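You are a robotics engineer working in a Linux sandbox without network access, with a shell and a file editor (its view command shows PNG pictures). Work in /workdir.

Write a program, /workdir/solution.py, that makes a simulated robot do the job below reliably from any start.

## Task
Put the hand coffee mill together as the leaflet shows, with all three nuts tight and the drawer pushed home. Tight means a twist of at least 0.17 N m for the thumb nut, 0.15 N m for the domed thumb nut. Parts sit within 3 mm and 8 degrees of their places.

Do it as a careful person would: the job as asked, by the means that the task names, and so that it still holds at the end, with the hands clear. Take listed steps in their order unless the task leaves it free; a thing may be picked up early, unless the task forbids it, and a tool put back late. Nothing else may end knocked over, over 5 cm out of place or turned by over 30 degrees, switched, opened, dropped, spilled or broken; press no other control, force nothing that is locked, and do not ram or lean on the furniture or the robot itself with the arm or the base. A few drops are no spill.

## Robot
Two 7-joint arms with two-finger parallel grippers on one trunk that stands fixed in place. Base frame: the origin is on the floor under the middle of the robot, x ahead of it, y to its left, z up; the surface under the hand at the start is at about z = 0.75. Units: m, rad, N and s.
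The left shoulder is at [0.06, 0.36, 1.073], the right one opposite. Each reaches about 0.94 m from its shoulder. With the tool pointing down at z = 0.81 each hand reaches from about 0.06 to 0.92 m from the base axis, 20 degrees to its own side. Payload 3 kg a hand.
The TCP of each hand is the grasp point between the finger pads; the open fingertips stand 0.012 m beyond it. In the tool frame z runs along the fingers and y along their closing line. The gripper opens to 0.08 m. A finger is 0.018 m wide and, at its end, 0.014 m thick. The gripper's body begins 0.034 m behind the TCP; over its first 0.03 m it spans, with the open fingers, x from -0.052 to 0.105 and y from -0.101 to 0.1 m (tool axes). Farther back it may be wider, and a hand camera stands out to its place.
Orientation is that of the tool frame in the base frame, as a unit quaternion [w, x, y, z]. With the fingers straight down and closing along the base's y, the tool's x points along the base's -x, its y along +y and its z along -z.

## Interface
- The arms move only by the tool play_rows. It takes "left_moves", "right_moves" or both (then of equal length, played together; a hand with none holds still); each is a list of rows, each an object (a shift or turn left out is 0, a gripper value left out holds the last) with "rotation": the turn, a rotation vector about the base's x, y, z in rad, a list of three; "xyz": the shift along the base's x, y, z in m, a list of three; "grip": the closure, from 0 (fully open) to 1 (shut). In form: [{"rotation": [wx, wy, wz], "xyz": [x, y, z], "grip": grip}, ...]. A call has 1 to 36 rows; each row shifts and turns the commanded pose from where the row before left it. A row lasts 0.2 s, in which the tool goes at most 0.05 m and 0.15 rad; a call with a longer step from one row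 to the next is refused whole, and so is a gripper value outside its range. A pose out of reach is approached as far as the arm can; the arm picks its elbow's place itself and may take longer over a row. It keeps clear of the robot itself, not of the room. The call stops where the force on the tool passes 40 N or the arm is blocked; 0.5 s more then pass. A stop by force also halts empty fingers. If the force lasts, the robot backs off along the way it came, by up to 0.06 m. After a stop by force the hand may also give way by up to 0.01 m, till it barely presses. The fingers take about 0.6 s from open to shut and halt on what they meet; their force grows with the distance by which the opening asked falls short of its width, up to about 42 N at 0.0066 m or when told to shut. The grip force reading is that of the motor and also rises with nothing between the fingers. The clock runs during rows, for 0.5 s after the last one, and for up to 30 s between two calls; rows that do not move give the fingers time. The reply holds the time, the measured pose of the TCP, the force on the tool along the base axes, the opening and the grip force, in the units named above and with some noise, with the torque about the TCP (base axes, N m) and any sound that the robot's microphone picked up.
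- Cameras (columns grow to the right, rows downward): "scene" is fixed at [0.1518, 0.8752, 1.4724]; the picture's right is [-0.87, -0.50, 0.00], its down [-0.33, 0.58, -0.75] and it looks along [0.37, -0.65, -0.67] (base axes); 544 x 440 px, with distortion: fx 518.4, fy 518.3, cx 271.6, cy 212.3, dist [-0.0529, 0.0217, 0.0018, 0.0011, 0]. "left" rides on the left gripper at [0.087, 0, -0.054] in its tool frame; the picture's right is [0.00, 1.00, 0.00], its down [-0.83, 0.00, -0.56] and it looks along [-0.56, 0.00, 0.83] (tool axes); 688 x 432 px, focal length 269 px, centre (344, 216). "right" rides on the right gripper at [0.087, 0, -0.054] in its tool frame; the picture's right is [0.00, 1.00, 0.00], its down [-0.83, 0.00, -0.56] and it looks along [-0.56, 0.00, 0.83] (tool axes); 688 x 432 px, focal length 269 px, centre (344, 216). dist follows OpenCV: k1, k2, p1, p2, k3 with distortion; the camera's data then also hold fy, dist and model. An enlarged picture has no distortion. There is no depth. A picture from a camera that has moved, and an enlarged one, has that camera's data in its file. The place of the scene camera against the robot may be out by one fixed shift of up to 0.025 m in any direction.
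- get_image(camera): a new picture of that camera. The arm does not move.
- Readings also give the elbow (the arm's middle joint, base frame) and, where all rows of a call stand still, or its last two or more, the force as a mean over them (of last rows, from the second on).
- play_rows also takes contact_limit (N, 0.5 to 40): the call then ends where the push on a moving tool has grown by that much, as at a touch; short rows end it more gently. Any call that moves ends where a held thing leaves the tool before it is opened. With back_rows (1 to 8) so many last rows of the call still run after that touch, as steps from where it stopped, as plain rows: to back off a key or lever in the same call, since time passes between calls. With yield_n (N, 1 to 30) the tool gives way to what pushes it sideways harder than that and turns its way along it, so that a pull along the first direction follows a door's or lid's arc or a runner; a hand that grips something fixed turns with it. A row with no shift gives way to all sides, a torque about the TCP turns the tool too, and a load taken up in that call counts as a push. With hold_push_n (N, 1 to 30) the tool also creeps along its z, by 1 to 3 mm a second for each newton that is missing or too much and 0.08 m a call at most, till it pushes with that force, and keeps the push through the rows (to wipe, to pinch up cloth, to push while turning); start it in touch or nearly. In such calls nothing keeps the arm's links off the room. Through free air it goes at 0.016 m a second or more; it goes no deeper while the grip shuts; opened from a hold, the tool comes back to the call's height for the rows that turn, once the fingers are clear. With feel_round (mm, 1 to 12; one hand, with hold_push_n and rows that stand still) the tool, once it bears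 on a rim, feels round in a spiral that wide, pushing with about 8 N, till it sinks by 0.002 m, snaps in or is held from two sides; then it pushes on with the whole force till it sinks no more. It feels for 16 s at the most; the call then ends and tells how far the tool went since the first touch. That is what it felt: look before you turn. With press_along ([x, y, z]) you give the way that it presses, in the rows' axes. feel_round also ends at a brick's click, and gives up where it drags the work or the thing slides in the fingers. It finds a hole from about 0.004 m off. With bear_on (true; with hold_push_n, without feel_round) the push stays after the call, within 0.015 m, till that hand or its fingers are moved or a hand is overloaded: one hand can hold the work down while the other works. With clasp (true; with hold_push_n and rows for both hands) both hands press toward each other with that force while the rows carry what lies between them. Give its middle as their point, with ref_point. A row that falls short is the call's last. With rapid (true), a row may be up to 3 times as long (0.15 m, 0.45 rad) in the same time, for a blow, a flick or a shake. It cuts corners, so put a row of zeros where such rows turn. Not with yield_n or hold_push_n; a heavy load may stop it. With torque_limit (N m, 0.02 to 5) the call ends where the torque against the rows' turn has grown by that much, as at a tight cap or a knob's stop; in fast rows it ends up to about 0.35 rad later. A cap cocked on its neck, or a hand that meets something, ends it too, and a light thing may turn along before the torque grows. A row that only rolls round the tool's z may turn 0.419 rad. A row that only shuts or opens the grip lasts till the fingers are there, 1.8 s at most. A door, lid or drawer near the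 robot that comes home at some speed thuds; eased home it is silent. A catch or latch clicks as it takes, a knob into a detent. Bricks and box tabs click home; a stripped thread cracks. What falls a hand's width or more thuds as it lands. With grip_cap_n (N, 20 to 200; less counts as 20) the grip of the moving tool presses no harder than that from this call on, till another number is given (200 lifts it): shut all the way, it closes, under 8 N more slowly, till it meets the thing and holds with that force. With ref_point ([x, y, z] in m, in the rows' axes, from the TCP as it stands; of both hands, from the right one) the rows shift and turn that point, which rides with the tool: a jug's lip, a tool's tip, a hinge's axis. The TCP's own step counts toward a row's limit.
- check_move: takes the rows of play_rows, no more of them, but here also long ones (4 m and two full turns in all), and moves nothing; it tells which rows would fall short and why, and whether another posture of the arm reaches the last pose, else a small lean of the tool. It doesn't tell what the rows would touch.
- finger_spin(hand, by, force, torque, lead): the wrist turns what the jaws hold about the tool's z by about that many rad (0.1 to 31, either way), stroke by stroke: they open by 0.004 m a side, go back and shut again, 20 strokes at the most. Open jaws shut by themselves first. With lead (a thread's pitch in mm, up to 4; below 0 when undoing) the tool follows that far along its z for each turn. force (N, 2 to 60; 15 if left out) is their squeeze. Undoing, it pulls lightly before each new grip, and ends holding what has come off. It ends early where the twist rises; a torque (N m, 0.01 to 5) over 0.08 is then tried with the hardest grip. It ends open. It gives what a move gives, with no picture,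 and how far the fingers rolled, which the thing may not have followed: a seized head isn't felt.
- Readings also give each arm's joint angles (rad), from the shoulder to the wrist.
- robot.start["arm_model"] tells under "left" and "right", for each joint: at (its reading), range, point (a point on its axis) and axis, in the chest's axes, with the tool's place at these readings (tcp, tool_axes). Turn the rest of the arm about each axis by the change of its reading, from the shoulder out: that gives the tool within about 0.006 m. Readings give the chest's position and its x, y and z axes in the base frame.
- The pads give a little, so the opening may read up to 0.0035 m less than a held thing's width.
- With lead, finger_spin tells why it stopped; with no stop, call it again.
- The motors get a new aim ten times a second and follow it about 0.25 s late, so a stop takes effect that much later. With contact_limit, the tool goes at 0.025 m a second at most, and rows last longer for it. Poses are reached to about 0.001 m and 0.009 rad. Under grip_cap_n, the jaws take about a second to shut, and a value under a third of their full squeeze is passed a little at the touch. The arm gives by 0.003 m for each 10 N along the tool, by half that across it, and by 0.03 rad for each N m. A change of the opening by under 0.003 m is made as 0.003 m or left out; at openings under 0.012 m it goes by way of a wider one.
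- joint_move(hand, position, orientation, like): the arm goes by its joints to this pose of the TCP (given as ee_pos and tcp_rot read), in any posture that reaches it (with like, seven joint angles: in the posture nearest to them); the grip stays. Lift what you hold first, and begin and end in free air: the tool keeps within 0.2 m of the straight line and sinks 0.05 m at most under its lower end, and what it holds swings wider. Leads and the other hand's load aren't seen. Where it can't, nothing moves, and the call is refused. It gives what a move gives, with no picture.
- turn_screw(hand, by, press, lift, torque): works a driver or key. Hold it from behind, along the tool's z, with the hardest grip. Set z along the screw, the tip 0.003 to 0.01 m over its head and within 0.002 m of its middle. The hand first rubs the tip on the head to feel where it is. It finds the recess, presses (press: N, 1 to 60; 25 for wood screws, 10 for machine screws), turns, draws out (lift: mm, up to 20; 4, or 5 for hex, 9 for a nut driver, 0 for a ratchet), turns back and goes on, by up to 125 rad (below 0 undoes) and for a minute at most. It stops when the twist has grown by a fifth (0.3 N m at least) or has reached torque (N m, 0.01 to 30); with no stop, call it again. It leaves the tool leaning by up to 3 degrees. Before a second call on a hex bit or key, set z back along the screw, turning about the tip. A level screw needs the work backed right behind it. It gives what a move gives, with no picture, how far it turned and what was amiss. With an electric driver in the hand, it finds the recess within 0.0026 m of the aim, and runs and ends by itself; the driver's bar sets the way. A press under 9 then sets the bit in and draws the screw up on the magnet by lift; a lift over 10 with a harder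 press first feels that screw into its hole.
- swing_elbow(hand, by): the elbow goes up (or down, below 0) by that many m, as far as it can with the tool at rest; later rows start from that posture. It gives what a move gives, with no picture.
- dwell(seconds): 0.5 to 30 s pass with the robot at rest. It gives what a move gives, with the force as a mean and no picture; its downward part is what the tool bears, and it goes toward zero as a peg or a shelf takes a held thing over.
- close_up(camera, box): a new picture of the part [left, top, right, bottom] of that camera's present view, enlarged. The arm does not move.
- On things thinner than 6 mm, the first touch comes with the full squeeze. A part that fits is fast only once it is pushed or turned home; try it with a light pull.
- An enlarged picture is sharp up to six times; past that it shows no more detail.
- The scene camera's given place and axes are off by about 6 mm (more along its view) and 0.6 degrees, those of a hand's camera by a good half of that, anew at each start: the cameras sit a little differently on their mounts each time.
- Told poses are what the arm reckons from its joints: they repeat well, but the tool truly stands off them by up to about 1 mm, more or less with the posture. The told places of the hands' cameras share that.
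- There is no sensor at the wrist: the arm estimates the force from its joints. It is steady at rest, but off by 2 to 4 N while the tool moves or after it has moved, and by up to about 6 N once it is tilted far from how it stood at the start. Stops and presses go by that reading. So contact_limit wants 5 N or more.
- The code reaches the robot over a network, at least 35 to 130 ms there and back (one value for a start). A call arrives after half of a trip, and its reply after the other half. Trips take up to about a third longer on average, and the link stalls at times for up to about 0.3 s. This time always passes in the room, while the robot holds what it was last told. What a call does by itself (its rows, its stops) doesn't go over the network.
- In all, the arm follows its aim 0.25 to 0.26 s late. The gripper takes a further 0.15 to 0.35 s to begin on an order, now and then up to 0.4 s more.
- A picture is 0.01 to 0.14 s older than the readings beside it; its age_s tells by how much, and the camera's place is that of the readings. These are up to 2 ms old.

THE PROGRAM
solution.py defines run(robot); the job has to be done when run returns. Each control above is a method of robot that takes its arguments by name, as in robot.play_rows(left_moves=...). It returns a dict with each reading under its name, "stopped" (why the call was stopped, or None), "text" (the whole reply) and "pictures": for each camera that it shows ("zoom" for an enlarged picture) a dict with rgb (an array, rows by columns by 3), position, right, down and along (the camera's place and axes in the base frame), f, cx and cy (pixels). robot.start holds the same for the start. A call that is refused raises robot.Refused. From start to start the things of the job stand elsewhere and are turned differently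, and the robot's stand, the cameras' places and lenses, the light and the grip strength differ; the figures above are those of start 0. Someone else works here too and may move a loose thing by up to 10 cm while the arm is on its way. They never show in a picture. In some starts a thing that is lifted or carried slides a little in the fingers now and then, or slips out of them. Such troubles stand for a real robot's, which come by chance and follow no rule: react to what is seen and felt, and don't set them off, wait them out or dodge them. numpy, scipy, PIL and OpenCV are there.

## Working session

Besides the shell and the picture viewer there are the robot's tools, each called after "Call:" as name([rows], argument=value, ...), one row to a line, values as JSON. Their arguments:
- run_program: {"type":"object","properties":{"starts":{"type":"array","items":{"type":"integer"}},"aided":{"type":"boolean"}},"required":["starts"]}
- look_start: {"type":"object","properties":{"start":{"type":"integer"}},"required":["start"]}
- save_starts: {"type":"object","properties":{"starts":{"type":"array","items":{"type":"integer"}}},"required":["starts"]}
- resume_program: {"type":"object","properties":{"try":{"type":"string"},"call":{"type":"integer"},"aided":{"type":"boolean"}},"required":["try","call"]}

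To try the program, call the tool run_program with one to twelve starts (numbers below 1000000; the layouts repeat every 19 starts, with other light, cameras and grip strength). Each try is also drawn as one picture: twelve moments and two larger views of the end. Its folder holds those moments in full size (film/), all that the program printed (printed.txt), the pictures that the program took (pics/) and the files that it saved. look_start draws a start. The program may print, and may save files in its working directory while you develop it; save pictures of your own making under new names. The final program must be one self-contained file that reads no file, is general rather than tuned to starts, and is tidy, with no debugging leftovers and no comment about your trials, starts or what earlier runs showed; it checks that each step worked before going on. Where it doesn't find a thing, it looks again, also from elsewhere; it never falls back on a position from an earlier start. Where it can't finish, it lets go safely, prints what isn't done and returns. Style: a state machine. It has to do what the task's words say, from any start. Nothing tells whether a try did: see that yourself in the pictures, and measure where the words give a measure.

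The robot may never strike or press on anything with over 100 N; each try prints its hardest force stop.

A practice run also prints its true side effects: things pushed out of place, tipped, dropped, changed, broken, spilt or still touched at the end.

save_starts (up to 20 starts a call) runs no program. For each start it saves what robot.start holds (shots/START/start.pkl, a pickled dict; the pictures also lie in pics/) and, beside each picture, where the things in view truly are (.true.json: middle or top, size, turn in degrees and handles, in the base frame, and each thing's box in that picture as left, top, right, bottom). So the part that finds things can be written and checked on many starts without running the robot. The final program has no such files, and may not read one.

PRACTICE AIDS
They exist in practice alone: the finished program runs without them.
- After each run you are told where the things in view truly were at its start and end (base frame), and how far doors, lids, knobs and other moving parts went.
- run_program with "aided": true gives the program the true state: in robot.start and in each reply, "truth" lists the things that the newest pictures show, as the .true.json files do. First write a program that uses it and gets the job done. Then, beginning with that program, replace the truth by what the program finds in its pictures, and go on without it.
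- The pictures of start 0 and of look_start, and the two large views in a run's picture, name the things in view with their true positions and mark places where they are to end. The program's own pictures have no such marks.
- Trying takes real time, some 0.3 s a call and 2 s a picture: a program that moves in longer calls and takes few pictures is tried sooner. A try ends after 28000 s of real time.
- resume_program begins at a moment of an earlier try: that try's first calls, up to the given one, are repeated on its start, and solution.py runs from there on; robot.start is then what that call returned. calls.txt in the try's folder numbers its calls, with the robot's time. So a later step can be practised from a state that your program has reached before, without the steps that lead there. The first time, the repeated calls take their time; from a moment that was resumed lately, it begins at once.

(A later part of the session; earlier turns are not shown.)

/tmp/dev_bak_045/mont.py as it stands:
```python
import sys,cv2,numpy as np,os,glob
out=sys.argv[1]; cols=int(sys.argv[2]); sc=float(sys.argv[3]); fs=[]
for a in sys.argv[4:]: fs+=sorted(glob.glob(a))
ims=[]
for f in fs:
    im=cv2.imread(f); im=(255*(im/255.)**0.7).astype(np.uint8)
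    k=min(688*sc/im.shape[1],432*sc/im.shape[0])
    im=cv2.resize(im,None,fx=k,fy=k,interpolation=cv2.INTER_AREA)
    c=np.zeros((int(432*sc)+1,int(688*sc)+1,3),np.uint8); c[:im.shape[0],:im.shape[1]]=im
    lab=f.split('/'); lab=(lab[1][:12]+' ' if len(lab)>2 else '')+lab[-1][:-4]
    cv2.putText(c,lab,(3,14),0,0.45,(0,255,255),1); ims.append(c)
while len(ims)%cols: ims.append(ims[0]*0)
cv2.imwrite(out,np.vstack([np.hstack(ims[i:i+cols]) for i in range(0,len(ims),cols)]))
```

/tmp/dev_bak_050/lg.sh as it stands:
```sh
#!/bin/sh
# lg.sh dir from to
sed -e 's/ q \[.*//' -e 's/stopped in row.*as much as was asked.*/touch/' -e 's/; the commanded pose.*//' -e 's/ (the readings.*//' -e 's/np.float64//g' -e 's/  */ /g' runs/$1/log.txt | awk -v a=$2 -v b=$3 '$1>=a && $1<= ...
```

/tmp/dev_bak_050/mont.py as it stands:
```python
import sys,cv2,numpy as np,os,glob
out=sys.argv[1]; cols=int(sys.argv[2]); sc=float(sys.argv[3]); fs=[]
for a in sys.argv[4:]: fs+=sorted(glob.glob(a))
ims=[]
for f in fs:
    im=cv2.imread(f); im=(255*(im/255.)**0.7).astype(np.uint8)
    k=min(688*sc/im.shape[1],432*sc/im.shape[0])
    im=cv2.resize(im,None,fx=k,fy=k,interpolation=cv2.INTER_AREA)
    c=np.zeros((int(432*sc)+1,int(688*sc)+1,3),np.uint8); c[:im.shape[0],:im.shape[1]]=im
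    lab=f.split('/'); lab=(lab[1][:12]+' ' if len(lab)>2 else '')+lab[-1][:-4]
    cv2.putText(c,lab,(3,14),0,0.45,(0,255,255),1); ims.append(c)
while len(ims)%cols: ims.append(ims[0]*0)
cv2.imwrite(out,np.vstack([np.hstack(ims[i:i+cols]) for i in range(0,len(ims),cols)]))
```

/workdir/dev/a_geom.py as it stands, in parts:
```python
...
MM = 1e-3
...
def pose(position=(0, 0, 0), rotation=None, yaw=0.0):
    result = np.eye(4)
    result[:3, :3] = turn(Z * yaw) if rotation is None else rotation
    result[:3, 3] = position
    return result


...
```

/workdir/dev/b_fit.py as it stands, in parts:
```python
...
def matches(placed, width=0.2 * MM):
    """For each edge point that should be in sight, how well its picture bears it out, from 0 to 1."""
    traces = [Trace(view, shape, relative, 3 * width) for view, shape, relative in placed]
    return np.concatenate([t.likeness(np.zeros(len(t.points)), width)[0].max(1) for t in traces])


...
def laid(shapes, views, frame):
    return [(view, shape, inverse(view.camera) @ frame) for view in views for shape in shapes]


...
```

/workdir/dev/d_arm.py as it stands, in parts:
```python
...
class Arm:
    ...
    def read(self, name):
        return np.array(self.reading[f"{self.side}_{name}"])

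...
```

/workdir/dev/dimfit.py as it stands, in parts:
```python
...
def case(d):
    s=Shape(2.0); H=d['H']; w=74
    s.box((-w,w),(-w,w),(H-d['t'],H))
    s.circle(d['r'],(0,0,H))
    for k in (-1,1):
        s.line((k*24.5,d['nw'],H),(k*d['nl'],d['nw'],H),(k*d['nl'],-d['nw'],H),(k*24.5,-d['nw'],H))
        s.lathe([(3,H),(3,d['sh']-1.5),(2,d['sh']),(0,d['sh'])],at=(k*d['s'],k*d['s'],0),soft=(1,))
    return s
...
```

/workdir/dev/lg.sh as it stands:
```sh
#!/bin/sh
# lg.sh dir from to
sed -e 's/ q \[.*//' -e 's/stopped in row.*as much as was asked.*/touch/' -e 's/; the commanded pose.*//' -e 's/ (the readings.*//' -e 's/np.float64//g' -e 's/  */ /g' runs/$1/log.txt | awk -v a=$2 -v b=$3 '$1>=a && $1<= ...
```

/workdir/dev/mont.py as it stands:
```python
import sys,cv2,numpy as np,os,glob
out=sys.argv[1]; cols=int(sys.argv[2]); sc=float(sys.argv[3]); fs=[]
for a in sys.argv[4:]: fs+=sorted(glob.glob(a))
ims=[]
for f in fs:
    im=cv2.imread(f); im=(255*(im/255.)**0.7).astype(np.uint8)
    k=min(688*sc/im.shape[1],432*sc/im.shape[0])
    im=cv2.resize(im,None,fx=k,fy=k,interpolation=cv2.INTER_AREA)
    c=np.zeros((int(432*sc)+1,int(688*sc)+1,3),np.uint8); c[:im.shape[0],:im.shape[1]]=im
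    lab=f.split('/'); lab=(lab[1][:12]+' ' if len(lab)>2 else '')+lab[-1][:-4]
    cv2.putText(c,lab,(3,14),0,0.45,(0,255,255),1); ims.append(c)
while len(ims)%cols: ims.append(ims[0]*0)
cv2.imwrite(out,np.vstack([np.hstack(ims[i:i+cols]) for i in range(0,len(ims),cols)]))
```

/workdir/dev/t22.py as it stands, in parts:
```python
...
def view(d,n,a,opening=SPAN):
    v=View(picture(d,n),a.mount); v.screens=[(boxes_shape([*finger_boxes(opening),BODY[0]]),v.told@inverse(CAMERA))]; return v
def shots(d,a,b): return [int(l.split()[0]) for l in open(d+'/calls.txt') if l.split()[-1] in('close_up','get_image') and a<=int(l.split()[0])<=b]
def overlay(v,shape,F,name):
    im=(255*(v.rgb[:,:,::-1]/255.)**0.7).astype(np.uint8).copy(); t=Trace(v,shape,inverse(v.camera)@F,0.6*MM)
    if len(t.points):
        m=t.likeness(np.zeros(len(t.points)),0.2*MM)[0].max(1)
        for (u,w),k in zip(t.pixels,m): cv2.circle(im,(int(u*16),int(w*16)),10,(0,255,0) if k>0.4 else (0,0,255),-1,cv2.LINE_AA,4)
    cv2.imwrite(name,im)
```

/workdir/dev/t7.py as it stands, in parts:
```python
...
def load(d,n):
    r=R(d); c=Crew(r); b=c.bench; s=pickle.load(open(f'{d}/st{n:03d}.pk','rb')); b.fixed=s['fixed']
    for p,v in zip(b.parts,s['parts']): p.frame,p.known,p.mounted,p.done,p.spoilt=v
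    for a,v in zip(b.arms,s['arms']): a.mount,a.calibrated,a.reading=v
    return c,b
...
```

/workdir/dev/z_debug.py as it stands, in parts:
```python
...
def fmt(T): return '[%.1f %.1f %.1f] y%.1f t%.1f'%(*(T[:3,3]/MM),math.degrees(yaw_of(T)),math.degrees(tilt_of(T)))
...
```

```bash
cd /workdir && cat dev/c_parts.py && cat dev/b_fit.py
```

```text
# --------------------------------------------------------------------------- the mill's parts

LID = 87                    # height of the case's top, mm
SQUARE = 100.7              # height of the middle of the square on the spindle, mm
PITCH = 1 * MM              # of all three threads
STUD = 58.1                 # the studs stand this far out along both axes, mm
DRAWER_KNOB = np.array([0, -26.8, 19.5]) * MM       # where the drawer is pushed, in its axes
DRAWER_END = np.array([0, 116.2, 0]) * MM           # and its far end


def cap(radius, foot, top, steps=6):
    """The corners of a rounded top."""
    angles = np.linspace(0, math.pi / 2, steps)[:-1]
    return [(radius * math.cos(a), foot + (top - foot) * math.sin(a)) for a in angles] + [(0, top)]


def case_shape():
    """The drawer's opening faces -y."""
    shape = Shape(2.0).box((-73.9, 73.9), (-73.9, 73.9), (75.4, LID)).circle(24.4, (0, 0, LID))
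    shape.box((-73.5, 73.5), (-73.5, 73.5), (0, 12), edges=False)
    shape.box((-64, 64), (-64, 64), (12, 75.4), edges=False)
    for side in (-1, 1):
        shape.line(*[(side * x, y, LID) for x, y in ((24.5, 6.3), (33.6, 6.3), (33.6, -6.3), (24.5, -6.3))])
        shape.lathe([(2.9, LID), (2.9, 103.5), (2, 105.2), (0, 105.2)], (side * STUD, side * STUD, 0), soft=(1,))
    shape.cloud = shape.cloud[np.linalg.norm(shape.cloud[:, :2], axis=1) > 24.4 * MM]
    return shape


def opening_shape():
    """The rim of the drawer's opening in the case."""
    shape = Shape(1.5).line((-41.2, -64.2, 13), (-41.2, -64.2, 51.5), (41.2, -64.2, 51.5), (41.2, -64.2, 13))
    return shape.box((-64, 64), (-64, 64), (12, 75.4), edges=False)


THREADED_TIP = [(2.85, 105.2), (2.85, 115.7), (1.9, 117.3), (0, 117.3)]


def spindle_shape():
    shape = Shape(0.7).lathe([(0, 0), (4, 0), (4, 13.2), (16.6, 13.2), (7.7, 37.2), (4.92, 37.2), (4.92, 96.2),
                              (0, 96.2)])
    shape.box((-3.25, 3.25), (-3.25, 3.25), (96.2, 105.2), edges=False)
    return shape.lathe(THREADED_TIP, soft=(1,))


def square_shape():
    """The spindle's upper end, about the middle of its square."""
    shape = Shape(0.3).box((-3.25, 3.25), (-3.25, 3.25), (-4.5, 4.5))
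    shape.lathe([(4.92, -12), (4.92, -4.5), (0, -4.5)])
    return shape.lathe(THREADED_TIP, (0, 0, -SQUARE), soft=(1,))


def ears_shape():
    """The two lugs of the ring burr."""
    return Shape(1.0).box((22.8, 32.5), (-5, 5), (16, 20)).box((-22.8, -32.5), (-5, 5), (16, 20))


def ring_shape():
    return ears_shape().lathe([(15, 0), (22.5, 0), (23.5, 1), (23.5, 30), (22.5, 31), (18.45, 31), (12.9, 18), (15, 0)],
                              soft=(6,))


def hopper_shape():
    shape = Shape(1.2).lathe([(24.4, 0), (34.1, 0), (34.1, 3.9), (27.6, 3.9), (27.6, 9.2), (41.3, 39.9), (38.05, 39.9),
                              (24.4, 8.4), (24.4, 0)], soft=(4, 7))
    shape.lathe([(5.4, 27), (11, 27), (11, 52.9), (10, 53.9), (5.4, 53.9), (5.4, 27)])
    for side in (-1, 1):
        shape.box((side * 32, side * 93), (-11, 11), (0, 3.5)).circle(4, (side * 82.2, 0, 3.5))
    return shape


def nut_shape():
    return Shape(0.6).lathe([(3.3, 0), (6.7, 0), (6.7, 8), (12.53, 8), (12.53, 17), (11.5, 18), (3.3, 18), (3.3, 0)])


def collar_shape():
    return Shape(0.7).lathe([(6.1, 0), (15, 0), (16, 1), (16, 7), (15, 8), (6.1, 8), (5.55, 4), (6.1, 0)], soft=(6,))


def crank_shape():
    """The hub lies at the origin, the knob along +x."""
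    shape = Shape(0.8).lathe([(0, 0), (10.45, 0), (10.45, 9.4), (9.85, 10), (0, 10)])
    shape.line(*[(3.7 * x, 3.7 * y, 10) for x, y in ((1, 1), (-1, 1), (-1, -1), (1, -1), (1, 1))])
    shape.box((8.5, 91.9), (-5.6, 5.6), (4, 7.8))
    knob = [(0, 0), (5, 0), (5, 4), (6, 7.8), (6, 16.5), (9.8, 17.5), (12.85, 20.5)] + cap(12.85, 31.6, 38)
    return shape.lathe(knob, (85, 0, 0), soft=range(4, 12))


def dome_shape():
    return Shape(0.6).lathe([(0, 0), (3.3, 0), (12.53, 0), (12.53, 13.2)] + cap(12.2, 13.2, 19.5, 7), soft=range(5, 10))


def drawer_shape():
    """The origin lies at the foot of the front's inner face, and the knob points along -y."""
    shape = Shape(2.0).box((-44.7, 44.7), (-7.6, 0), (0, 42)).box((-40, 40), (111.4, 116.2), (0, 36))
    shape.box((-35.2, 35.2), (0, 111.4), (0, 5))
    for side in (-1, 1):
        shape.box((side * 40, side * 35.2), (0, 111.4), (0, 36))
    knob = [(3.9, 0), (3.9, 7.5), (8.7, 10.4), (8.7, 17.7), (6.7, 19.2), (0, 19.2)]
    return shape.lathe(knob, (0, -7.6, 21), turn(X * math.pi / 2), soft=(2, 3))


def bottle_shape():
    """A square syrup bottle, which is no part of the mill."""
    return Shape(2.0).box((-24, 24), (-24, 24), (5, 105)).lathe([(14, 105), (14, 133), (10, 133)])


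ROUND = 24                  # the symmetry of a part that looks alike all round
ACROSS, ALONG = (Y, -Y), (X, -X)

# Where the fingers may close on a part: the middle between them and the closing lines (None for any line across
# its z), in its axes; the width; how far the fingertips go past the middle; whether the part can be fitted so.
Pinch = namedtuple("Pinch", "centre closings width depth fits", defaults=(True,))


def seat(x, y, z, yaw=0.0):
    return pose(np.array([x, y, z]) * MM, yaw=yaw)


@dataclass(eq=False)
class Part:
    """A part of the mill: what it looks like, how it is held and fitted, and what is known of it."""

    name: str
    shape: Shape
    symmetry: int                   # how many turns about its z look alike
    tint: tuple                     # see View.tint
    pinches: list
    entry: np.ndarray = None        # where the hand lets go of it, in the case's axes
    gates: tuple = ()               # how far before the entry the hand stops to take aim, mm
    way: tuple = (0, 0, 1)          # from the entry back along the way that it comes
    rest_of_way: float = 0          # how far it is then screwed or pushed on, mm
    twist: float = 0                # at which it counts as tight, N m
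    reversible: bool = False
    frame: np.ndarray = None        # its pose when last seen
    known: bool = False
    mounted: bool = False
    done: bool = False
    spoilt: tuple = ()              # tool poses at which taking it has failed
    in_vain: tuple = ()             # places where it has been looked for since it was lost

    @cached_property
    def rests(self):
        """The ways in which it can lie by itself, upright first."""
        ups = thinned([Z, *stable_ups(self.shape)], self.symmetry, 0.3)
        return [Rest(self.shape, up, self.symmetry) for up in ups if not (self.reversible and up[2] < -0.9)]

    @property
    def slack(self):
        """How far short of its entry it may come to rest, as a nut does on the start of its thread."""
        return (2 + 0.3 * self.rest_of_way) * MM

    @property
    def cloud(self):
        return carry(self.frame, self.shape.cloud)

    def corners(self, margin=6 * MM):
        return carry(self.frame, list(product(*(self.shape.bounds + [[-margin], [margin]]).T)))

    def middle(self, frame=None):
        return carry(self.frame if frame is None else frame, self.shape.bounds.mean(0))


def mill_parts():
    """The parts in the order of the leaflet."""
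    plate = [Pinch(48.3 * side * axis + 82 * Z, (axis, -axis), 51.3, 5) for axis in (Y, X) for side in (-1, 1)]
    walls = [Pinch((37.6 * side, y, 29), ALONG, 4.8, 7, y < 20) for y in (18, 56, 96) for side in (-1, 1)]
    nuts = [Part(f"{which} thumb nut", nut_shape(), ROUND, (0.15, -0.56), [Pinch((0, 0, 13), None, 25, 6.5)],
                 seat(side * STUD, side * STUD, 98), (11,), rest_of_way=7, twist=0.17)
            for which, side in (("first", 1), ("second", -1))]
    return [
        Part("case", case_shape(), 2, (0.35, -0.2), plate),
        Part("spindle", spindle_shape(), ROUND, (0.08, -0.06), [Pinch((0, 0, 82), None, 9.8, 6)],
             seat(0, 0, 54), (56, 17)),
        Part("ring burr", ring_shape(), 2, (0.04, 0.0),
             [Pinch((0, 0, 26), None, 47, 3.6), *(Pinch((0, 0, z), None, 47, 5, False) for z in (14, 4))],
             seat(0, 0, 67), (111, 24)),
        Part("hopper", hopper_shape(), 2, (0.44, -1.1),
             [Pinch((0, 0, 48.5), None, 22, 6), Pinch((0, 0, 51), None, 22, 4, False),
              Pinch((0, 0, 2), ACROSS, 68.2, 4, False)], seat(0, 0, LID, math.pi / 4), (91, 60, 21)),
        *nuts,
        Part("collar", collar_shape(), ROUND, (0.77, -0.13), [Pinch((0, 0, 4), None, 32, 2.8)],
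             seat(0, 0, 141), (34,), reversible=True),
        Part("crank", crank_shape(), 1, (0.07, 0.06),
             [Pinch((21, 0, 5.9), (Y,), 11.2, 4.7), Pinch((45, 0, 5.9), ACROSS, 11.2, 4.7, False),
              Pinch((85, 0, 27), None, 25.7, 6, False), Pinch((45, 0, 5.9), (Z, -Z), 3.8, 4, False)],
             seat(0, 0, 150), (33,)),
        Part("domed nut", dome_shape(), ROUND, (0.03, 0.03), [Pinch((0, 0, 6.6), None, 25, 5.2)],
             seat(0, 0, 165), (11,), rest_of_way=5, twist=0.15),
        Part("drawer", drawer_shape(), 1, (0.33, -0.27),
             [*walls, Pinch((0, 113.8, 29), ACROSS, 4.8, 7, False), Pinch((0, -21.6, 21), ALONG, 17.4, 6, False)],
             seat(0, -110, 12.8), (94,), (0, -1, 0), 45.8),
    ]


# --------------------------------------------------------------------------- pictures and fitting

class View:
    """A picture, the place of its camera, and the things known to stand in front of it."""

    def __init__(self, picture, mount=None):
        self.rgb = picture["rgb"]
        self.f = picture["f"]
        self.centre = np.array([picture["cx"], picture["cy"]]) - 0.5
        axes = np.array([picture["right"], picture["down"], picture["along"]]).T
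        self.told = pose(picture["position"], Rotation.from_matrix(axes).as_matrix())
        self.camera = self.told if mount is None else self.told @ mount
        self.screens = []
        self.earlier = None         # a view from the same place, taken before the thing that is sought came there
        self._reduced, self._unexplained = {}, None

    def reduced(self, n):
        """The picture, its dark parts lifted, halved n times."""
        if n not in self._reduced:
            image = np.sqrt(self.rgb.astype(np.float32) / 255)
            if n:
                image = cv2.resize(image, None, fx=0.5 ** n, fy=0.5 ** n, interpolation=cv2.INTER_AREA)
            self._reduced[n] = cv2.GaussianBlur(image, (0, 0), 0.7)
        return self._reduced[n]

    def pixels(self, seen):
        """Where points that are given in the camera's axes lie in the picture."""
        return self.centre + self.f * seen[..., :2] / np.maximum(seen[..., 2:], 1e-3)

    def project(self, points):
        return self.pixels(carry(inverse(self.camera), points))

    def inside(self, pixels, margin=3):
        size = np.array(self.rgb.shape[1::-1])
        return ((pixels > margin) & (pixels < size - 1 - margin)).all(-1)

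    def shows(self, points, own=None):
        """Which of these points lie in the picture and behind none of its screens but their own."""
        shown = self.inside(self.project(points))
        for shape, frame in self.screens:
            if shape is not own:
                back = inverse(frame)
                shown[shown] = ~shape.hides(carry(back, points[shown]), carry(back, self.camera[:3, 3]))
        return shown

    @cached_property
    def unmasked(self):
        """Where the picture is not covered by the hand, which is its first screen."""
        mask = np.ones(self.rgb.shape[:2], np.uint8)
        shape, frame = self.screens[0]
        for box in shape.boxes:
            corners = carry(inverse(self.camera) @ frame, list(product(*box.T)))
            cv2.fillConvexPoly(mask, cv2.convexHull(self.pixels(corners).clip(-9999, 9999).astype(np.int32)), 0)
        return cv2.erode(mask, np.ones((15, 15)))

    def put_behind(self, screens):
        """Takes note of the things, as (shape, frame), that stand in front of the camera besides the hand."""
        self.screens[1:], self._unexplained = screens, None
        return self

    @property
    def unexplained(self):
        """Where the picture shows neither the hand nor an edge of its other screens."""
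        if self._unexplained is None:
            self._unexplained = self.unmasked.copy()
            for shape, frame in self.screens[1:]:
                eye = carry(inverse(frame), self.camera[:3, 3])
                points = np.vstack([shape.edges(eye)[0], shape.creases[~shape.hides(shape.creases, eye)]])
                pixels, radius = self.project(carry(frame, points)), int(1.5 + 1.5 * MM * self.f / np.linalg.norm(eye))
                for pixel in pixels[self.inside(pixels)].round().astype(int):
                    cv2.circle(self._unexplained, pixel.tolist(), radius, 0, -1)
        return self._unexplained

    @property
    def white(self):
        """The colour of the brighter part of the picture, to measure tints against."""
        colours = self.rgb[self.unmasked > 0][::7].astype(float)
        return np.median(colours[colours.sum(1) > np.percentile(colours.sum(1), 60)], 0)

    def tint(self, shape, frame, white):
        """The logarithms of red and of blue over green on a shape; None if too little of it shows."""
        points = shape.cloud[::len(shape.cloud) // 200 + 1]
        points = carry(frame, points[~shape.hides(points, carry(inverse(frame), self.camera[:3, 3]))])
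        points = points[self.shows(points, shape)]
        if len(points) < 10:
            return None
        red, green, blue = np.log((255 * np.median(self.sample(self.project(points)), 0) ** 2 + 3) / white)
        return np.array([red - green, blue - green])

    def sample(self, pixels, n=0):
        grid = ((pixels + 0.5) * 0.5 ** n - 0.5).astype(np.float32)
        flat = grid.reshape(len(grid), -1, 2)
        values = cv2.remap(self.reduced(n), flat, None, cv2.INTER_LINEAR, borderMode=cv2.BORDER_REPLICATE)
        return values.reshape(grid.shape[:-1] + (3,))


class Trace:
    """A shape's edge points in one view, and the picture's edges that run near each of them."""

    FAINT = 0.005

    def __init__(self, view, shape, relative, reach):
        self.view = view
        points, tangents = shape.edges(inverse(relative)[:3, 3])
        ways = view.pixels(carry(relative, points + tangents * 0.1 * MM)) - view.pixels(carry(relative, points))
        size = view.f * MM / np.maximum(carry(relative, points)[:, 2], 1e-3)
        keep = view.shows(carry(view.camera @ relative, points), shape)
        keep &= np.linalg.norm(ways, axis=1) > 0.03 * size
        self.points, self.size, ways = points[keep], size[keep] / MM, unit(ways[keep])
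        self.normals = ways[:, ::-1] * [1, -1]
        self.pixels = view.pixels(carry(relative, self.points))
        self.offsets, self.weights, self.grain = np.zeros((0, 1)), np.zeros((0, 1)), 1
        if len(self.points):
            self._search(ways, reach * np.median(self.size))

    def _search(self, ways, reach):
        n = int(np.clip(math.ceil(math.log2(max(reach, 1) / 12)), 0, 3))
        self.grain = 2 ** n
        span = int(reach / self.grain) + 4
        across = np.arange(-span, span + 1)[None, :, None, None] * self.normals[:, None, None]
        along = np.arange(-2, 3)[None, None, :, None] * ways[:, None, None]
        strip = self.view.sample(self.pixels[:, None, None] + (across + along) * self.grain, n).mean(2)
        slope = np.linalg.norm(strip[:, 2:] - strip[:, :-2], axis=2) / 2
        left, mid, right = slope[:, :-2], slope[:, 1:-1], slope[:, 2:]
        peaks = np.where((mid > left) & (mid >= right), mid, 0)
        fine = 0.5 * (left - right) / np.minimum(left - 2 * mid + right, -1e-9)
        best = np.argsort(-peaks, axis=1)[:, :4]
        peaks = np.take_along_axis(peaks, best, 1)
        self.offsets = (best - span + 2 + np.take_along_axis(np.clip(fine, -1, 1), best, 1)) * self.grain
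        self.weights = peaks ** 2 / (peaks ** 2 + (2 * self.FAINT) ** 2) * np.sqrt(peaks / (peaks[:, :1] + 1e-9))

    def moved(self, relative):
        return ((self.view.pixels(carry(relative, self.points)) - self.pixels) * self.normals).sum(1)

    def likeness(self, moved, width):
        """For each point and each edge near it, how well they agree; and the width used, in pixels."""
        width = np.hypot(width * self.size, 0.6 * self.grain)[:, None]
        return self.weights * np.exp(-0.5 * ((self.offsets - moved[:, None]) / width) ** 2), width[:, 0]


def adjust(place, start, leeway, reach):
    """Finds the numbers that lay shapes best onto the edges in their views.

    place(numbers) lists (view, shape, the shape's pose in the camera's axes); leeway tells how far each
    number is expected to stray from its start. Returns the numbers and the share of edges that were met.
    """
    start, leeway = np.array(start, float), np.array(leeway, float)
    free = np.flatnonzero(leeway)
    numbers, fine = start.copy(), 0.12 * MM
    stages = [reach * 0.4 ** k for k in range(8) if reach * 0.4 ** k > 1.1 * MM] + [0.8 * MM, 0.5 * MM]
    for stage in stages:
        traces = [Trace(view, shape, relative, stage) for view, shape, relative in place(numbers)]
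        slopes = []
        for i in free:
            tried = place(numbers + 1e-5 * (np.arange(len(numbers)) == i))
            slopes.append(np.concatenate([t.moved(r) for t, (_, _, r) in zip(traces, tried)]) / 1e-5)
        slopes = np.array(slopes).reshape(len(free), -1).T
        ends = np.cumsum([len(t.points) for t in traces])[:-1]
        step, pull = np.zeros(len(free)), 20 / leeway[free] ** 2
        for width in np.geomspace(0.5 * stage, max(0.2 * stage, fine), 6):
            aims, trust = [], []
            for trace, moved in zip(traces, np.split(slopes @ step, ends)):
                likeness, pixels = trace.likeness(moved, width)
                total = likeness.sum(1)
                aims.append((likeness * trace.offsets).sum(1) / np.maximum(total, 1e-9))
                trust.append(total / (total + 0.15) / pixels ** 2)
            aims, trust = np.concatenate(aims), np.concatenate(trust)
            step = np.linalg.solve(slopes.T @ (slopes * trust[:, None]) + np.diag(pull),
                                   slopes.T @ (trust * aims) - pull * (numbers - start)[free])
        numbers[free] += step
    return numbers, support(place(numbers))


def matches(placed, width=0.2 * MM):
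    """For each edge point that should be in sight, how well its picture bears it out, from 0 to 1."""
    traces = [Trace(view, shape, relative, 3 * width) for view, shape, relative in placed]
    return np.concatenate([t.likeness(np.zeros(len(t.points)), width)[0].max(1) for t in traces])


def support(placed):
    met = matches(placed)
    return met.sum() / max(len(met), 20)


def laid(shapes, views, frame):
    return [(view, shape, inverse(view.camera) @ frame) for view in views for shape in shapes]


def locate(shapes, views, guess, leeway, reach):
    """The pose near a guess that some shapes share, and the share of their edges that the views show there.

    The leeway lists how far the guess may be out along and about the base's axes.
    """
    step, met = adjust(lambda step: laid(shapes, views, nudged(guess, step)), np.zeros(6), leeway, reach)
    return nudged(guess, step), met
```

```bash
cd /workdir && sh dev/lg.sh 056_start148 0 100 170 && ls runs/056_start148 | head -30 && ls runs/056_start148/pics | head -40; cat dev/t22.py; cat dev/t47.py
```

```text
 0.0 c0 SURVEY case
 7.7 c3 call swing_elbow 1.0s None 
 50.6 c39 spot case 0.42 [501.8 74.8 749.7] y100.1 t0.2 | 0.18 [498.6 93.7 749.0] y99.9 t0.1 | 0.15 [582.5 508.6 749.6] y0.5 t0.0 tint [[0.31, -0.11], [0.31, -0.06]]
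 50.6 c39 spot case 0.36 [496.6 75.0 750.1] y10.2 t0.0 | 0.04 [766.9 458.4 749.7] y0.7 t0.0 | 0.04 [918.9 513.2 749.4] y94.8 t0.0 tint [[0.27, -0.13], [0.29, -0.13]]
 50.6 c39 calib left [ 0.36 -2.35 -0.83] [0.0009 0.0006 0.0027] met 0.71 [498.8 75.4 750.0] y10.2 t0.0
 50.6 c39 orient [498.8 75.4 750.0] y-169.8 t0.0 tops [0.71, 0.62] fronts [-7, 0, -20, -12]
 84.7 c47 calib left [-0.89 -2.19 -0.68] [0.0017 0.0032 0.0014] met 0.68 [499.1 75.1 749.0] y-169.7 t0.1
 84.7 c47 orient [499.1 75.1 749.0] y-169.7 t0.1 tops [0.68, 0.59] fronts [1, -11, 0, -18]
 84.7 c47 spot drawer 0.42 [760.2 59.1 748.8] y-156.3 t0.1 | 0.27 [808.6 -51.9 748.8] y23.5 t0.1 | 0.25 [753.8 73.9 748.5] y-156.4 t0.0 tint [[0.35, -0.13], [-0.03, 0.09]
 84.7 c47 spot hopper 0.30 [619.4 652.2 749.6] y57.1 t0.1 | 0.09 [622.3 656.8 749.6] y57.0 t0.0 | 0.00 [890.6 295.8 749.7] y91.5 t0.0 tint [[0.29, -0.81], [0.31, -1.34]]
 84.7 c47 spot crank 0.48 [773.0 274.3 748.8] y-178.1 t0.0 | 0.14 [868.3 587.3 747.9] y-88.0 t0.1 | 0.14 [871.1 465.0 748.4] y91.2 t0.1 tint [[0.11, 0.09], [0.06, 0.06]]
 84.7 c47 spot ring burr 0.38 [537.7 228.7 749.9] y129.2 t0.1 | 0.30 [537.7 228.7 750.0] y41.3 t0.1 | 0.10 [776.8 -245.9 750.7] y153.2 t0.0 tint [[-0.04, 0.14], [-0.06, 0
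 84.7 c47 spot spindle 0.26 [611.5 434.7 748.9] y-0.0 t0.1 | 0.11 [703.2 -96.8 749.2] y0.0 t0.1 | 0.10 [702.2 -108.6 749.7] y0.0 t0.1 tint [[0.13, -0.04], [0.11, -0.04]]
 84.7 c47 spot collar 0.41 [704.9 501.3 750.0] y0.0 t0.0 | 0.02 [525.6 424.4 747.4] y-0.0 t0.0 | 0.02 [542.8 467.3 748.9] y-0.0 t0.0 tint [[0.75, -0.18], [0.77, -0.23]]
 84.7 c47 spot first thumb nut 0.50 [713.0 325.1 749.2] y0.0 t0.0 | 0.42 [542.2 473.9 749.7] y0.0 t0.0 | 0.06 [649.4 -155.2 749.9] y-0.0 t0.0 tint [[0.09, -0.36], [0.1, -
 84.7 c47 spot second thumb nut 0.42 [542.2 473.9 749.7] y0.0 t0.0 | 0.06 [649.4 -155.2 749.9] y-0.0 t0.0 | 0.05 [777.6 470.0 748.6] y0.0 t0.0 tint [[0.18, -0.61], [0.21,
 84.7 c47 spot domed nut 0.35 [545.9 371.5 749.8] y0.0 t0.0 | 0.17 [1004.4 224.9 750.6] y0.0 t0.0 | 0.16 [649.4 -263.2 749.2] y-0.0 t0.0 tint [[-0.01, 0.06], [-0.02, 0.02
 84.7 c47 spot bottle 0.25 [607.0 -192.3 745.1] y2.8 t0.1 | 0.23 [769.4 -199.5 746.5] y-0.9 t0.0 | 0.22 [769.2 -199.0 744.5] y-1.4 t0.1 | 0.21 [767.0 -197.5 744.2] y-6.2 
 84.7 c47 PLAN case
 84.7 c47 PLAN case
 84.7 c47 move left spindle at [611.5 434.7 748.9] y-0.0 t0.1 h-2.4>2.8 lean -0.00>-0.00 fit cpu 0.7
 84.7 c47 GRASP spindle
calls.txt
d000_spindle0.jpg
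d001_spindle0.jpg
d002_spindle0.jpg
d003_case0.jpg
d004_spindle0.jpg
d005_case0.jpg
d006_case0.jpg
d007_spindle0.jpg
d008_ring0.jpg
d009_ring0.jpg
d010_ring0.jpg
d011_case0.jpg
d012_square0.jpg
d013_ring0.jpg
d014_case0.jpg
d015_case0.jpg
d016_ring0.jpg
d017_hopper0.jpg
d018_hopper0.jpg
d019_hopper0.jpg
d020_case0.jpg
d021_square0.jpg
d022_hopper0.jpg
d023_case0.jpg
d024_square0.jpg
d025_hopper0.jpg
d026_case0.jpg
d027_case0.jpg
d028_hopper0.jpg
000_left.json
000_left.png
000_right.json
000_right.png
000_scene.json
000_scene.png
006_left.json
006_left.png
009_left.json
009_left.png
011_left.json
011_left.png
014_left.json
014_left.png
016_left.json
016_left.png
018_left.json
018_left.png
021_left.json
021_left.png
023_left.json
023_left.png
025_left.json
025_left.png
028_left.json
028_left.png
030_left.json
030_left.png
032_left.json
032_left.png
035_left.json
035_left.png
037_left.json
037_left.png
039_left.json
039_left.png
042_left.json
042_left.png
044_left.json
044_left.png
__name__='x'
exec(open('/workdir/dev/t7.py').read())
import json,glob,re
def picture(d,n):
    C=[int(l.split()[0]) for l in open(d+'/calls.txt') if l.split()[-1] in('close_up','get_image')]; P=sorted(glob.glob(d+'/pics/*.png'),key=lambda f:int(f.split('/')[-1].split('_')[0]))[3:]
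    f=P[C.index(n)]; p=json.load(open(f[:-3]+'json')); p['rgb']=cv2.imread(f)[:,:,::-1]; return p
def view(d,n,a,opening=SPAN):
    v=View(picture(d,n),a.mount); v.screens=[(boxes_shape([*finger_boxes(opening),BODY[0]]),v.told@inverse(CAMERA))]; return v
def shots(d,a,b): return [int(l.split()[0]) for l in open(d+'/calls.txt') if l.split()[-1] in('close_up','get_image') and a<=int(l.split()[0])<=b]
def overlay(v,shape,F,name):
    im=(255*(v.rgb[:,:,::-1]/255.)**0.7).astype(np.uint8).copy(); t=Trace(v,shape,inverse(v.camera)@F,0.6*MM)
    if len(t.points):
        m=t.likeness(np.zeros(len(t.points)),0.2*MM)[0].max(1)
        for (u,w),k in zip(t.pixels,m): cv2.circle(im,(int(u*16),int(w*16)),10,(0,255,0) if k>0.4 else (0,0,255),-1,cv2.LINE_AA,4)
    cv2.imwrite(name,im)
exec(open('/workdir/dev/t22.py').read())
d='runs/046_start126'; c=Crew(R(d)); b=c.bench; p=b.case; arm=b.left
V=[view(d,k,b.left) for k in shots(d,0,39)][::3]
C=[view(d,k,b.left) for k in shots(d,40,48)]
def fit(views,guess,reach,m0=np.eye(4),L=MOUNT):
    def place(n):
        frame,mount=nudged(guess,n[:6]),nudged(m0,n[6:]); return [(v,p.shape,inverse(v.told@mount)@frame) for v in views]
    t=time.time(); n,met=adjust(place,np.zeros(12),(0.01,0.01,0.0005,0.001,0.001,0.05,*L),reach)
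    print('  %s -> %s met %.2f'%(fmt(guess)[:-10],fmt(nudged(guess,n[:6]))[:-10],met),(n[6:9]/MM).round(1),n[9:].round(4),'%.1fs'%(time.time()-t)); return nudged(guess,n[:6]),nudged(m0,n[6:])
G=[pose((x*MM,y*MM,TABLE),yaw=math.radians(88.7)) for x,y in((669.8,256.6),(675.9,274.6),(672.8,265.6),(674,264))]
for name,W in(('far',V),('all',V+C),('close',C)):
  for r in(.006,.012,.024):
    print(name,r)
    for g in G: f,m=fit(W,g,r)
for v in V+C: v.camera=v.told@m
for k,v in enumerate(V+C): overlay(v,p.shape,f,'/tmp/o%d.png'%k)
```

```bash
cd /workdir && cat dev/t7.py && sed -n 1,60p runs/056_start148/calls.txt | awk '{print $1,$2,$NF}' | tr '\n' ';' && grep -h "orient" runs/056_start1*/log.txt | awk '$1<200' | sed 's/.*tops/tops/' | awk 'NR%2==0' ; grep -h "orient" runs/050_start1*/log.txt runs/046_start1*/log.txt | awk '$1<200' | sed 's/.*tops/tops/' | awk 'NR%2==0'
```

```text
exec(open('/workdir/dev/off.py').read())
class R:
    def __init__(s,d): s.start=pickle.load(open(d+'/start.pk','rb'))
def load(d,n):
    r=R(d); c=Crew(r); b=c.bench; s=pickle.load(open(f'{d}/st{n:03d}.pk','rb')); b.fixed=s['fixed']
    for p,v in zip(b.parts,s['parts']): p.frame,p.known,p.mounted,p.done,p.spoilt=v
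    for a,v in zip(b.arms,s['arms']): a.mount,a.calibrated,a.reading=v
    return c,b
if __name__=='__main__':
    c,b=load('runs/018_start39',18); a=b.left
    print(a.limits.round(2), a.joints, fmt(a.tool), fmt(b.right.tool))
    for place,h,l in STATIONS:
        for st in (0*X,.07*X,.07*Y):
            t=stance((0,0,0),h,l); t=shifted(t,place-(t@CAMERA)[:3,3]+st)
            w=carry(t,-.207*Z); j=a.solve(t)
            print(place,st,'%.3f'%np.linalg.norm(w-a.pivots[0]),None if j is None else j.round(2))
1 2.4 play_rows;2 6.7 play_rows;3 7.7 swing_elbow;4 10.8 play_rows;5 10.9 get_image;6 13.2 play_rows;7 13.3 get_image;8 15.1 play_rows;9 15.2 get_image;10 18.6 play_rows;11 18.6 get_image;12 20.0 play_rows;13 20.1 get_image;14 21.7 play_rows;15 21.7 get_image;16 25.2 play_rows;17 25.3 get_image;18 26.7 play_rows;19 26.8 get_image;20 28.4 play_rows;21 28.5 get_image;22 34.3 play_rows;23 34.4 get_image;24 36.0 play_rows;25 36.1 get_image;26 37.8 play_rows;27 37.9 get_image;28 40.3 play_rows;29 40.3 get_image;30 41.9 play_rows;31 41.9 get_image;32 43.5 play_rows;33 43.6 get_image;34 46.0 play_rows;35 46.1 get_image;36 48.2 play_rows;37 48.3 get_image;38 50.6 play_rows;39 50.7 get_image;40 74.4 play_rows;41 74.5 close_up;42 78.1 play_rows;43 78.2 close_up;44 81.4 play_rows;45 81.5 close_up;46 84.7 play_rows;47 84.8 close_up;48 118.2 play_rows;49 118.2 close_up;50 119.3 play_rows;51 120.7 play_rows;52 121.4 play_rows;53 122.2 play_rows;54 123.0 play_rows;55 124.3 play_rows;56 125.3 play_rows;57 125.3 close_up;58 129.3 play_rows;59 129.4 close_up;60 129.5 close_up;tops [0.68, 0.59] fronts [1, -11, 0, -18]
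tops [0.64, 0.55] fronts [20, -40, -8, -45]
tops [0.64, 0.55] fronts [100, -52, 1, -14]
tops [0.66, 0.57] fronts [101, -26, 0, -9]
tops [0.61, 0.52] fronts [97, -13, -15, -17]
tops [0.63, 0.53] fronts [97, -70, -9, -11]
tops [0.56, 0.48] fronts [100, -30, -2, -25]
tops [0.67, 0.57] fronts [74, -20, 10, -25]
tops [0.67, 0.57] fronts [44, 8, -18, -43]
tops [0.63, 0.54] fronts [100, -18, -5, -22]
tops [0.65, 0.55] fronts [84, -11, -2, -8]
tops [0.66, 0.57] fronts [70, -39, 18, -10]
tops [0.64, 0.56] fronts [61, -24, 4, -22]
tops [0.66, 0.56] fronts [52, -11, -8, -45]
tops [0.66, 0.55] fronts [56, -28, -25, -33]
tops [0.59, 0.49] fronts [69, -28, -27, -15]
tops [0.73, 0.62] fronts [112, -25, -13, -23]
tops [0.66, 0.56] fronts [70, -35, 6, -39]
tops [0.72, 0.62] fronts [132, -20, -21, -8]
tops [0.63, 0.53] fronts [79, -68, -5, 0]
tops [0.66, 0.56] fronts [132, -37, 7, -36]
tops [0.65, 0.55] fronts [8, -37, -27, -10]
tops [0.7, 0.6] fronts [81, -50, 21, -22]
tops [0.67, 0.58] fronts [59, -14, 20, -49]
tops [0.66, 0.56] fronts [106, -10, -9, -49]
tops [0.64, 0.56] fronts [83, -32, -1, -15]
tops [0.75, 0.65] fronts [167, -29, 2, -29]
tops [0.69, 0.59] fronts [10, -23, -6, -11]
tops [0.46, 0.43] fronts [-15, -3, -19, -7]
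tops [0.66, 0.58] fronts [36, -27, -7, -82]
tops [0.62, 0.52] fronts [24, -56, -20, -33]
tops [0.64, 0.56] fronts [-11, 0, -22, -50]
tops [0.68, 0.59] fronts [11, -36, -23, -50]
tops [0.64, 0.55] fronts [36, -77, -12, -13]
tops [0.69, 0.58] fronts [30, -49, -26, 0]
tops [0.57, 0.47] fronts [85, -23, -25, -36]
tops [0.76, 0.66] fronts [45, -23, -14, 0]
tops [0.65, 0.55] fronts [84, -22, -12, -33]
```

```bash
cd /workdir && cat > dev/t50.py <<'EOF'
exec(open('/workdir/dev/t22.py').read())
d='runs/056_start148'; c,b=load(d,47)
V=[view(d,k,b.left) for k in shots(d,0,39)][::3]
C=[view(d,k,b.left) for k in shots(d,40,47)]
print(len(V),len(C),fmt(b.case.frame))
for k,v in enumerate(V+C):
    print(k,(v.camera[:3,3]/MM).round(), [ (lambda m:(len(m),round(float(m.sum()),1)))(matches(laid([c.opening],[v],b.case.frame@pose(yaw=j*math.pi/2)))) for j in range(4)])
    overlay(v,c.opening,b.case.frame,'/tmp/o%d.png'%k)
EOF
OMP_NUM_THREADS=1 python3 dev/t50.py; python3 dev/mont.py /tmp/m.png 3 0.8 /tmp/o[0-8].png
```

```text
6 4 [499.1 75.1 749.0] yaw -169.7 tilt 0.09
0 [ 498.  549. 1201.] [(104, 22.0), (0, 0.0), (0, 0.0), (104, 21.0)]
1 [ 497.  268. 1200.] [(92, 25.7), (0, 0.0), (0, 0.0), (0, 0.0)]
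2 [ 497.   -2. 1200.] [(0, 0.0), (0, 0.0), (54, 6.5), (0, 0.0)]
3 [ 753.   -0. 1200.] [(0, 0.0), (0, 0.0), (104, 20.9), (104, 34.0)]
4 [ 752.  280. 1201.] [(72, 26.8), (0, 0.0), (0, 0.0), (104, 16.1)]
5 [ 753.  562. 1200.] [(0, 0.0), (0, 0.0), (0, 0.0), (0, 0.0)]
6 [ 483.  -10. 1090.] [(0, 0.0), (0, 0.0), (54, 7.9), (0, 0.0)]
7 [281.  36. 995.] [(0, 0.0), (104, 20.7), (0, 0.0), (0, 0.0)]
8 [459. 294. 994.] [(104, 33.4), (0, 0.0), (0, 0.0), (0, 0.0)]
9 [718. 115. 995.] [(0, 0.0), (0, 0.0), (0, 0.0), (104, 20.2)]
```

View /tmp/m.png

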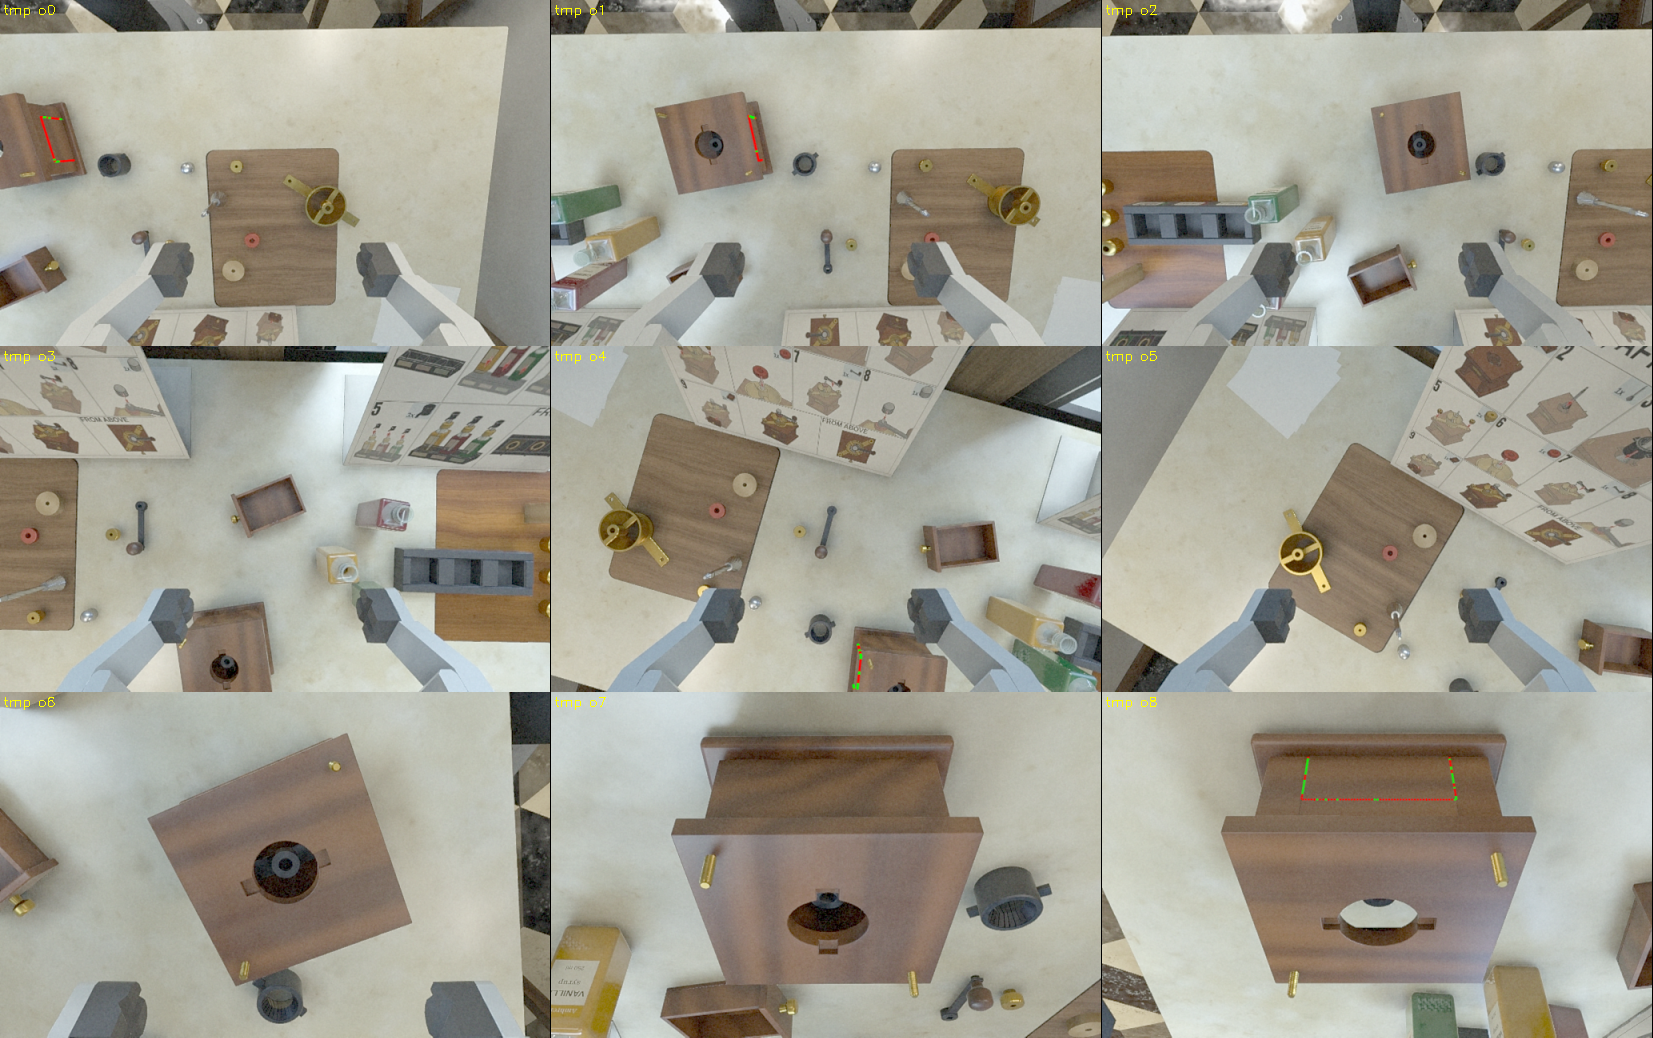

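```bash
cd /workdir && ls -d runs/*/ | wc -l && for r in 043 045 046 050 056; do for d in runs/${r}_start*; do echo -n "$d $(ls $d/st*.pk 2>/dev/null | head -1 | sed 's/.*st//') $(ls $d/pics | wc -l); "; done; done; echo; cat dev/off.py; df -h /workdir | tail -1
```

```text
189
runs/043_start104 046.pk 376; runs/043_start105 056.pk 400; runs/043_start106 047.pk 396; runs/043_start107 039.pk 524; runs/043_start108 047.pk 408; runs/043_start109 057.pk 418; runs/043_start110 055.pk 418; runs/043_start111 071.pk 584; runs/043_start112 049.pk 510; runs/043_start113 046.pk 382; runs/045_start114 048.pk 444; runs/045_start115 049.pk 396; runs/045_start116 047.pk 376; runs/045_start117 055.pk 426; runs/045_start118 047.pk 370; runs/045_start119 049.pk 382; runs/045_start120 047.pk 424; runs/045_start121 057.pk 392; runs/045_start122 056.pk 390; runs/045_start123 047.pk 396; runs/046_start124 048.pk 408; runs/046_start125 055.pk 442; runs/046_start126 048.pk 446; runs/046_start127 047.pk 410; runs/046_start128 048.pk 464; runs/046_start129 056.pk 394; runs/046_start130 071.pk 434; runs/046_start131 048.pk 362; runs/046_start132 047.pk 384; runs/046_start133 048.pk 570; runs/046_start134 049.pk 372; runs/046_start135 047.pk 352; runs/050_start136 055.pk 540; runs/050_start137 047.pk 386; runs/050_start138 048.pk 430; runs/050_start139 047.pk 380; runs/050_start140 056.pk 442; runs/050_start141 047.pk 390; runs/050_start142 054.pk 372; runs/050_start143 056.pk 388; runs/050_start144 047.pk 434; runs/050_start145 048.pk 440; runs/050_start146 047.pk 398; runs/050_start147 048.pk 396; runs/056_start148 047.pk 520; runs/056_start149 055.pk 410; runs/056_start150 048.pk 398; runs/056_start151 047.pk 378; runs/056_start152 057.pk 384; runs/056_start153 064.pk 376; runs/056_start154 063.pk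 434; runs/056_start155 047.pk 392; runs/056_start156 047.pk 368; runs/056_start157 047.pk 374; runs/056_start158 047.pk 404; runs/056_start159 056.pk 460; 
import sys,time,pickle; sys.path.insert(0,'/workdir/dev'); import sv,lay
for f in 'a_geom b_fit e_find c_parts d_arm f_plan g_crew h_job'.split(): exec(compile(open(f'/workdir/dev/{f}.py').read(),f,'exec'))
NM={'mill case':'case','burr spindle':'spindle','ring burr':'ring','hopper':'hopper','thumb nut':'nut','thrust collar':'collar','crank':'crank','domed thumb nut':'dome','grounds drawer':'drawer'}
def tp(t): n=NM[t['name']]; return pose(t['centre'][:2]+[TABLE],yaw=math.radians(t['yaw']))@pose({'crank':(-.0438,0,0),'drawer':(0,-.0447,0)}.get(n,(0,0,0)))
def fmt(T): return '[%.1f %.1f %.1f] yaw %.1f tilt %.2f'%(*(T[:3,3]/MM),math.degrees(yaw_of(T)),math.degrees(tilt_of(T)))
class R0:
    def __init__(s,k): s.start=pickle.load(open(f'/workdir/shots/{k}/start.pkl','rb'))
def bench(k):
    r=R0(k); b=Bench(Arm(r,'left'),Arm(r,'right')); T=lay.truth(k); nuts=list(b.nuts); fx=[]
    for t in T:
        n=NM.get(t['name'])
        if n:
            p=(nuts.pop(0) if nuts else b.case) if n=="nut" else getattr(b,n)
            if not p.known: p.frame=tp(t); p.known=True
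        elif 'syrup' in t['name']:
            fx.append(carry(pose(t['centre'][:2]+[TABLE],yaw=math.radians(t['yaw'])),Shape(2).box((-25,25),(-25,25),(0,105)).box((-10,10),(-10,10),(105,132)).cloud))
            if 'vanilla' in t['name']: sh=np.array(t['centre'])-(.628,-.165,.816)
    L=([np.array(t['centre']) for t in T if 'leaflet' in t['name']]+[np.array((.91,.33,0))])[0]-sh
    for y0,y1,x0 in((L[1]-.21,L[1]+.21,L[0]-.0965),(-.6,-.185,.82)):
        fx.append(np.array([(x0+s*.12,y,TABLE+s*.265) for s in np.arange(0,1,.02) for y in np.arange(y0,y1,.006)])+sh)
    fx.append(carry(pose(np.array((.72,.41,.75))+sh),Shape(2).lathe([(0,0),(22,0),(22,15),(0,15)]).cloud))
    b.fixed=np.vstack(fx); return b
def desc(m,fr):
    if m is None: return None
    t=fr@m.hold.grip; g=m.goal@m.hold.grip
    return '%s %s h%.1f>%.1f lean %.2f %s'%(m.hold.arm.side[0],m.hold.part.name[:6],heading_of(t),heading_of(g),math.atan2(t[2,0],-t[2,2]),'fit' if m.fitting else 'to '+fmt(m.goal))
/dev/vda        252G   15G   67G  19% /
```

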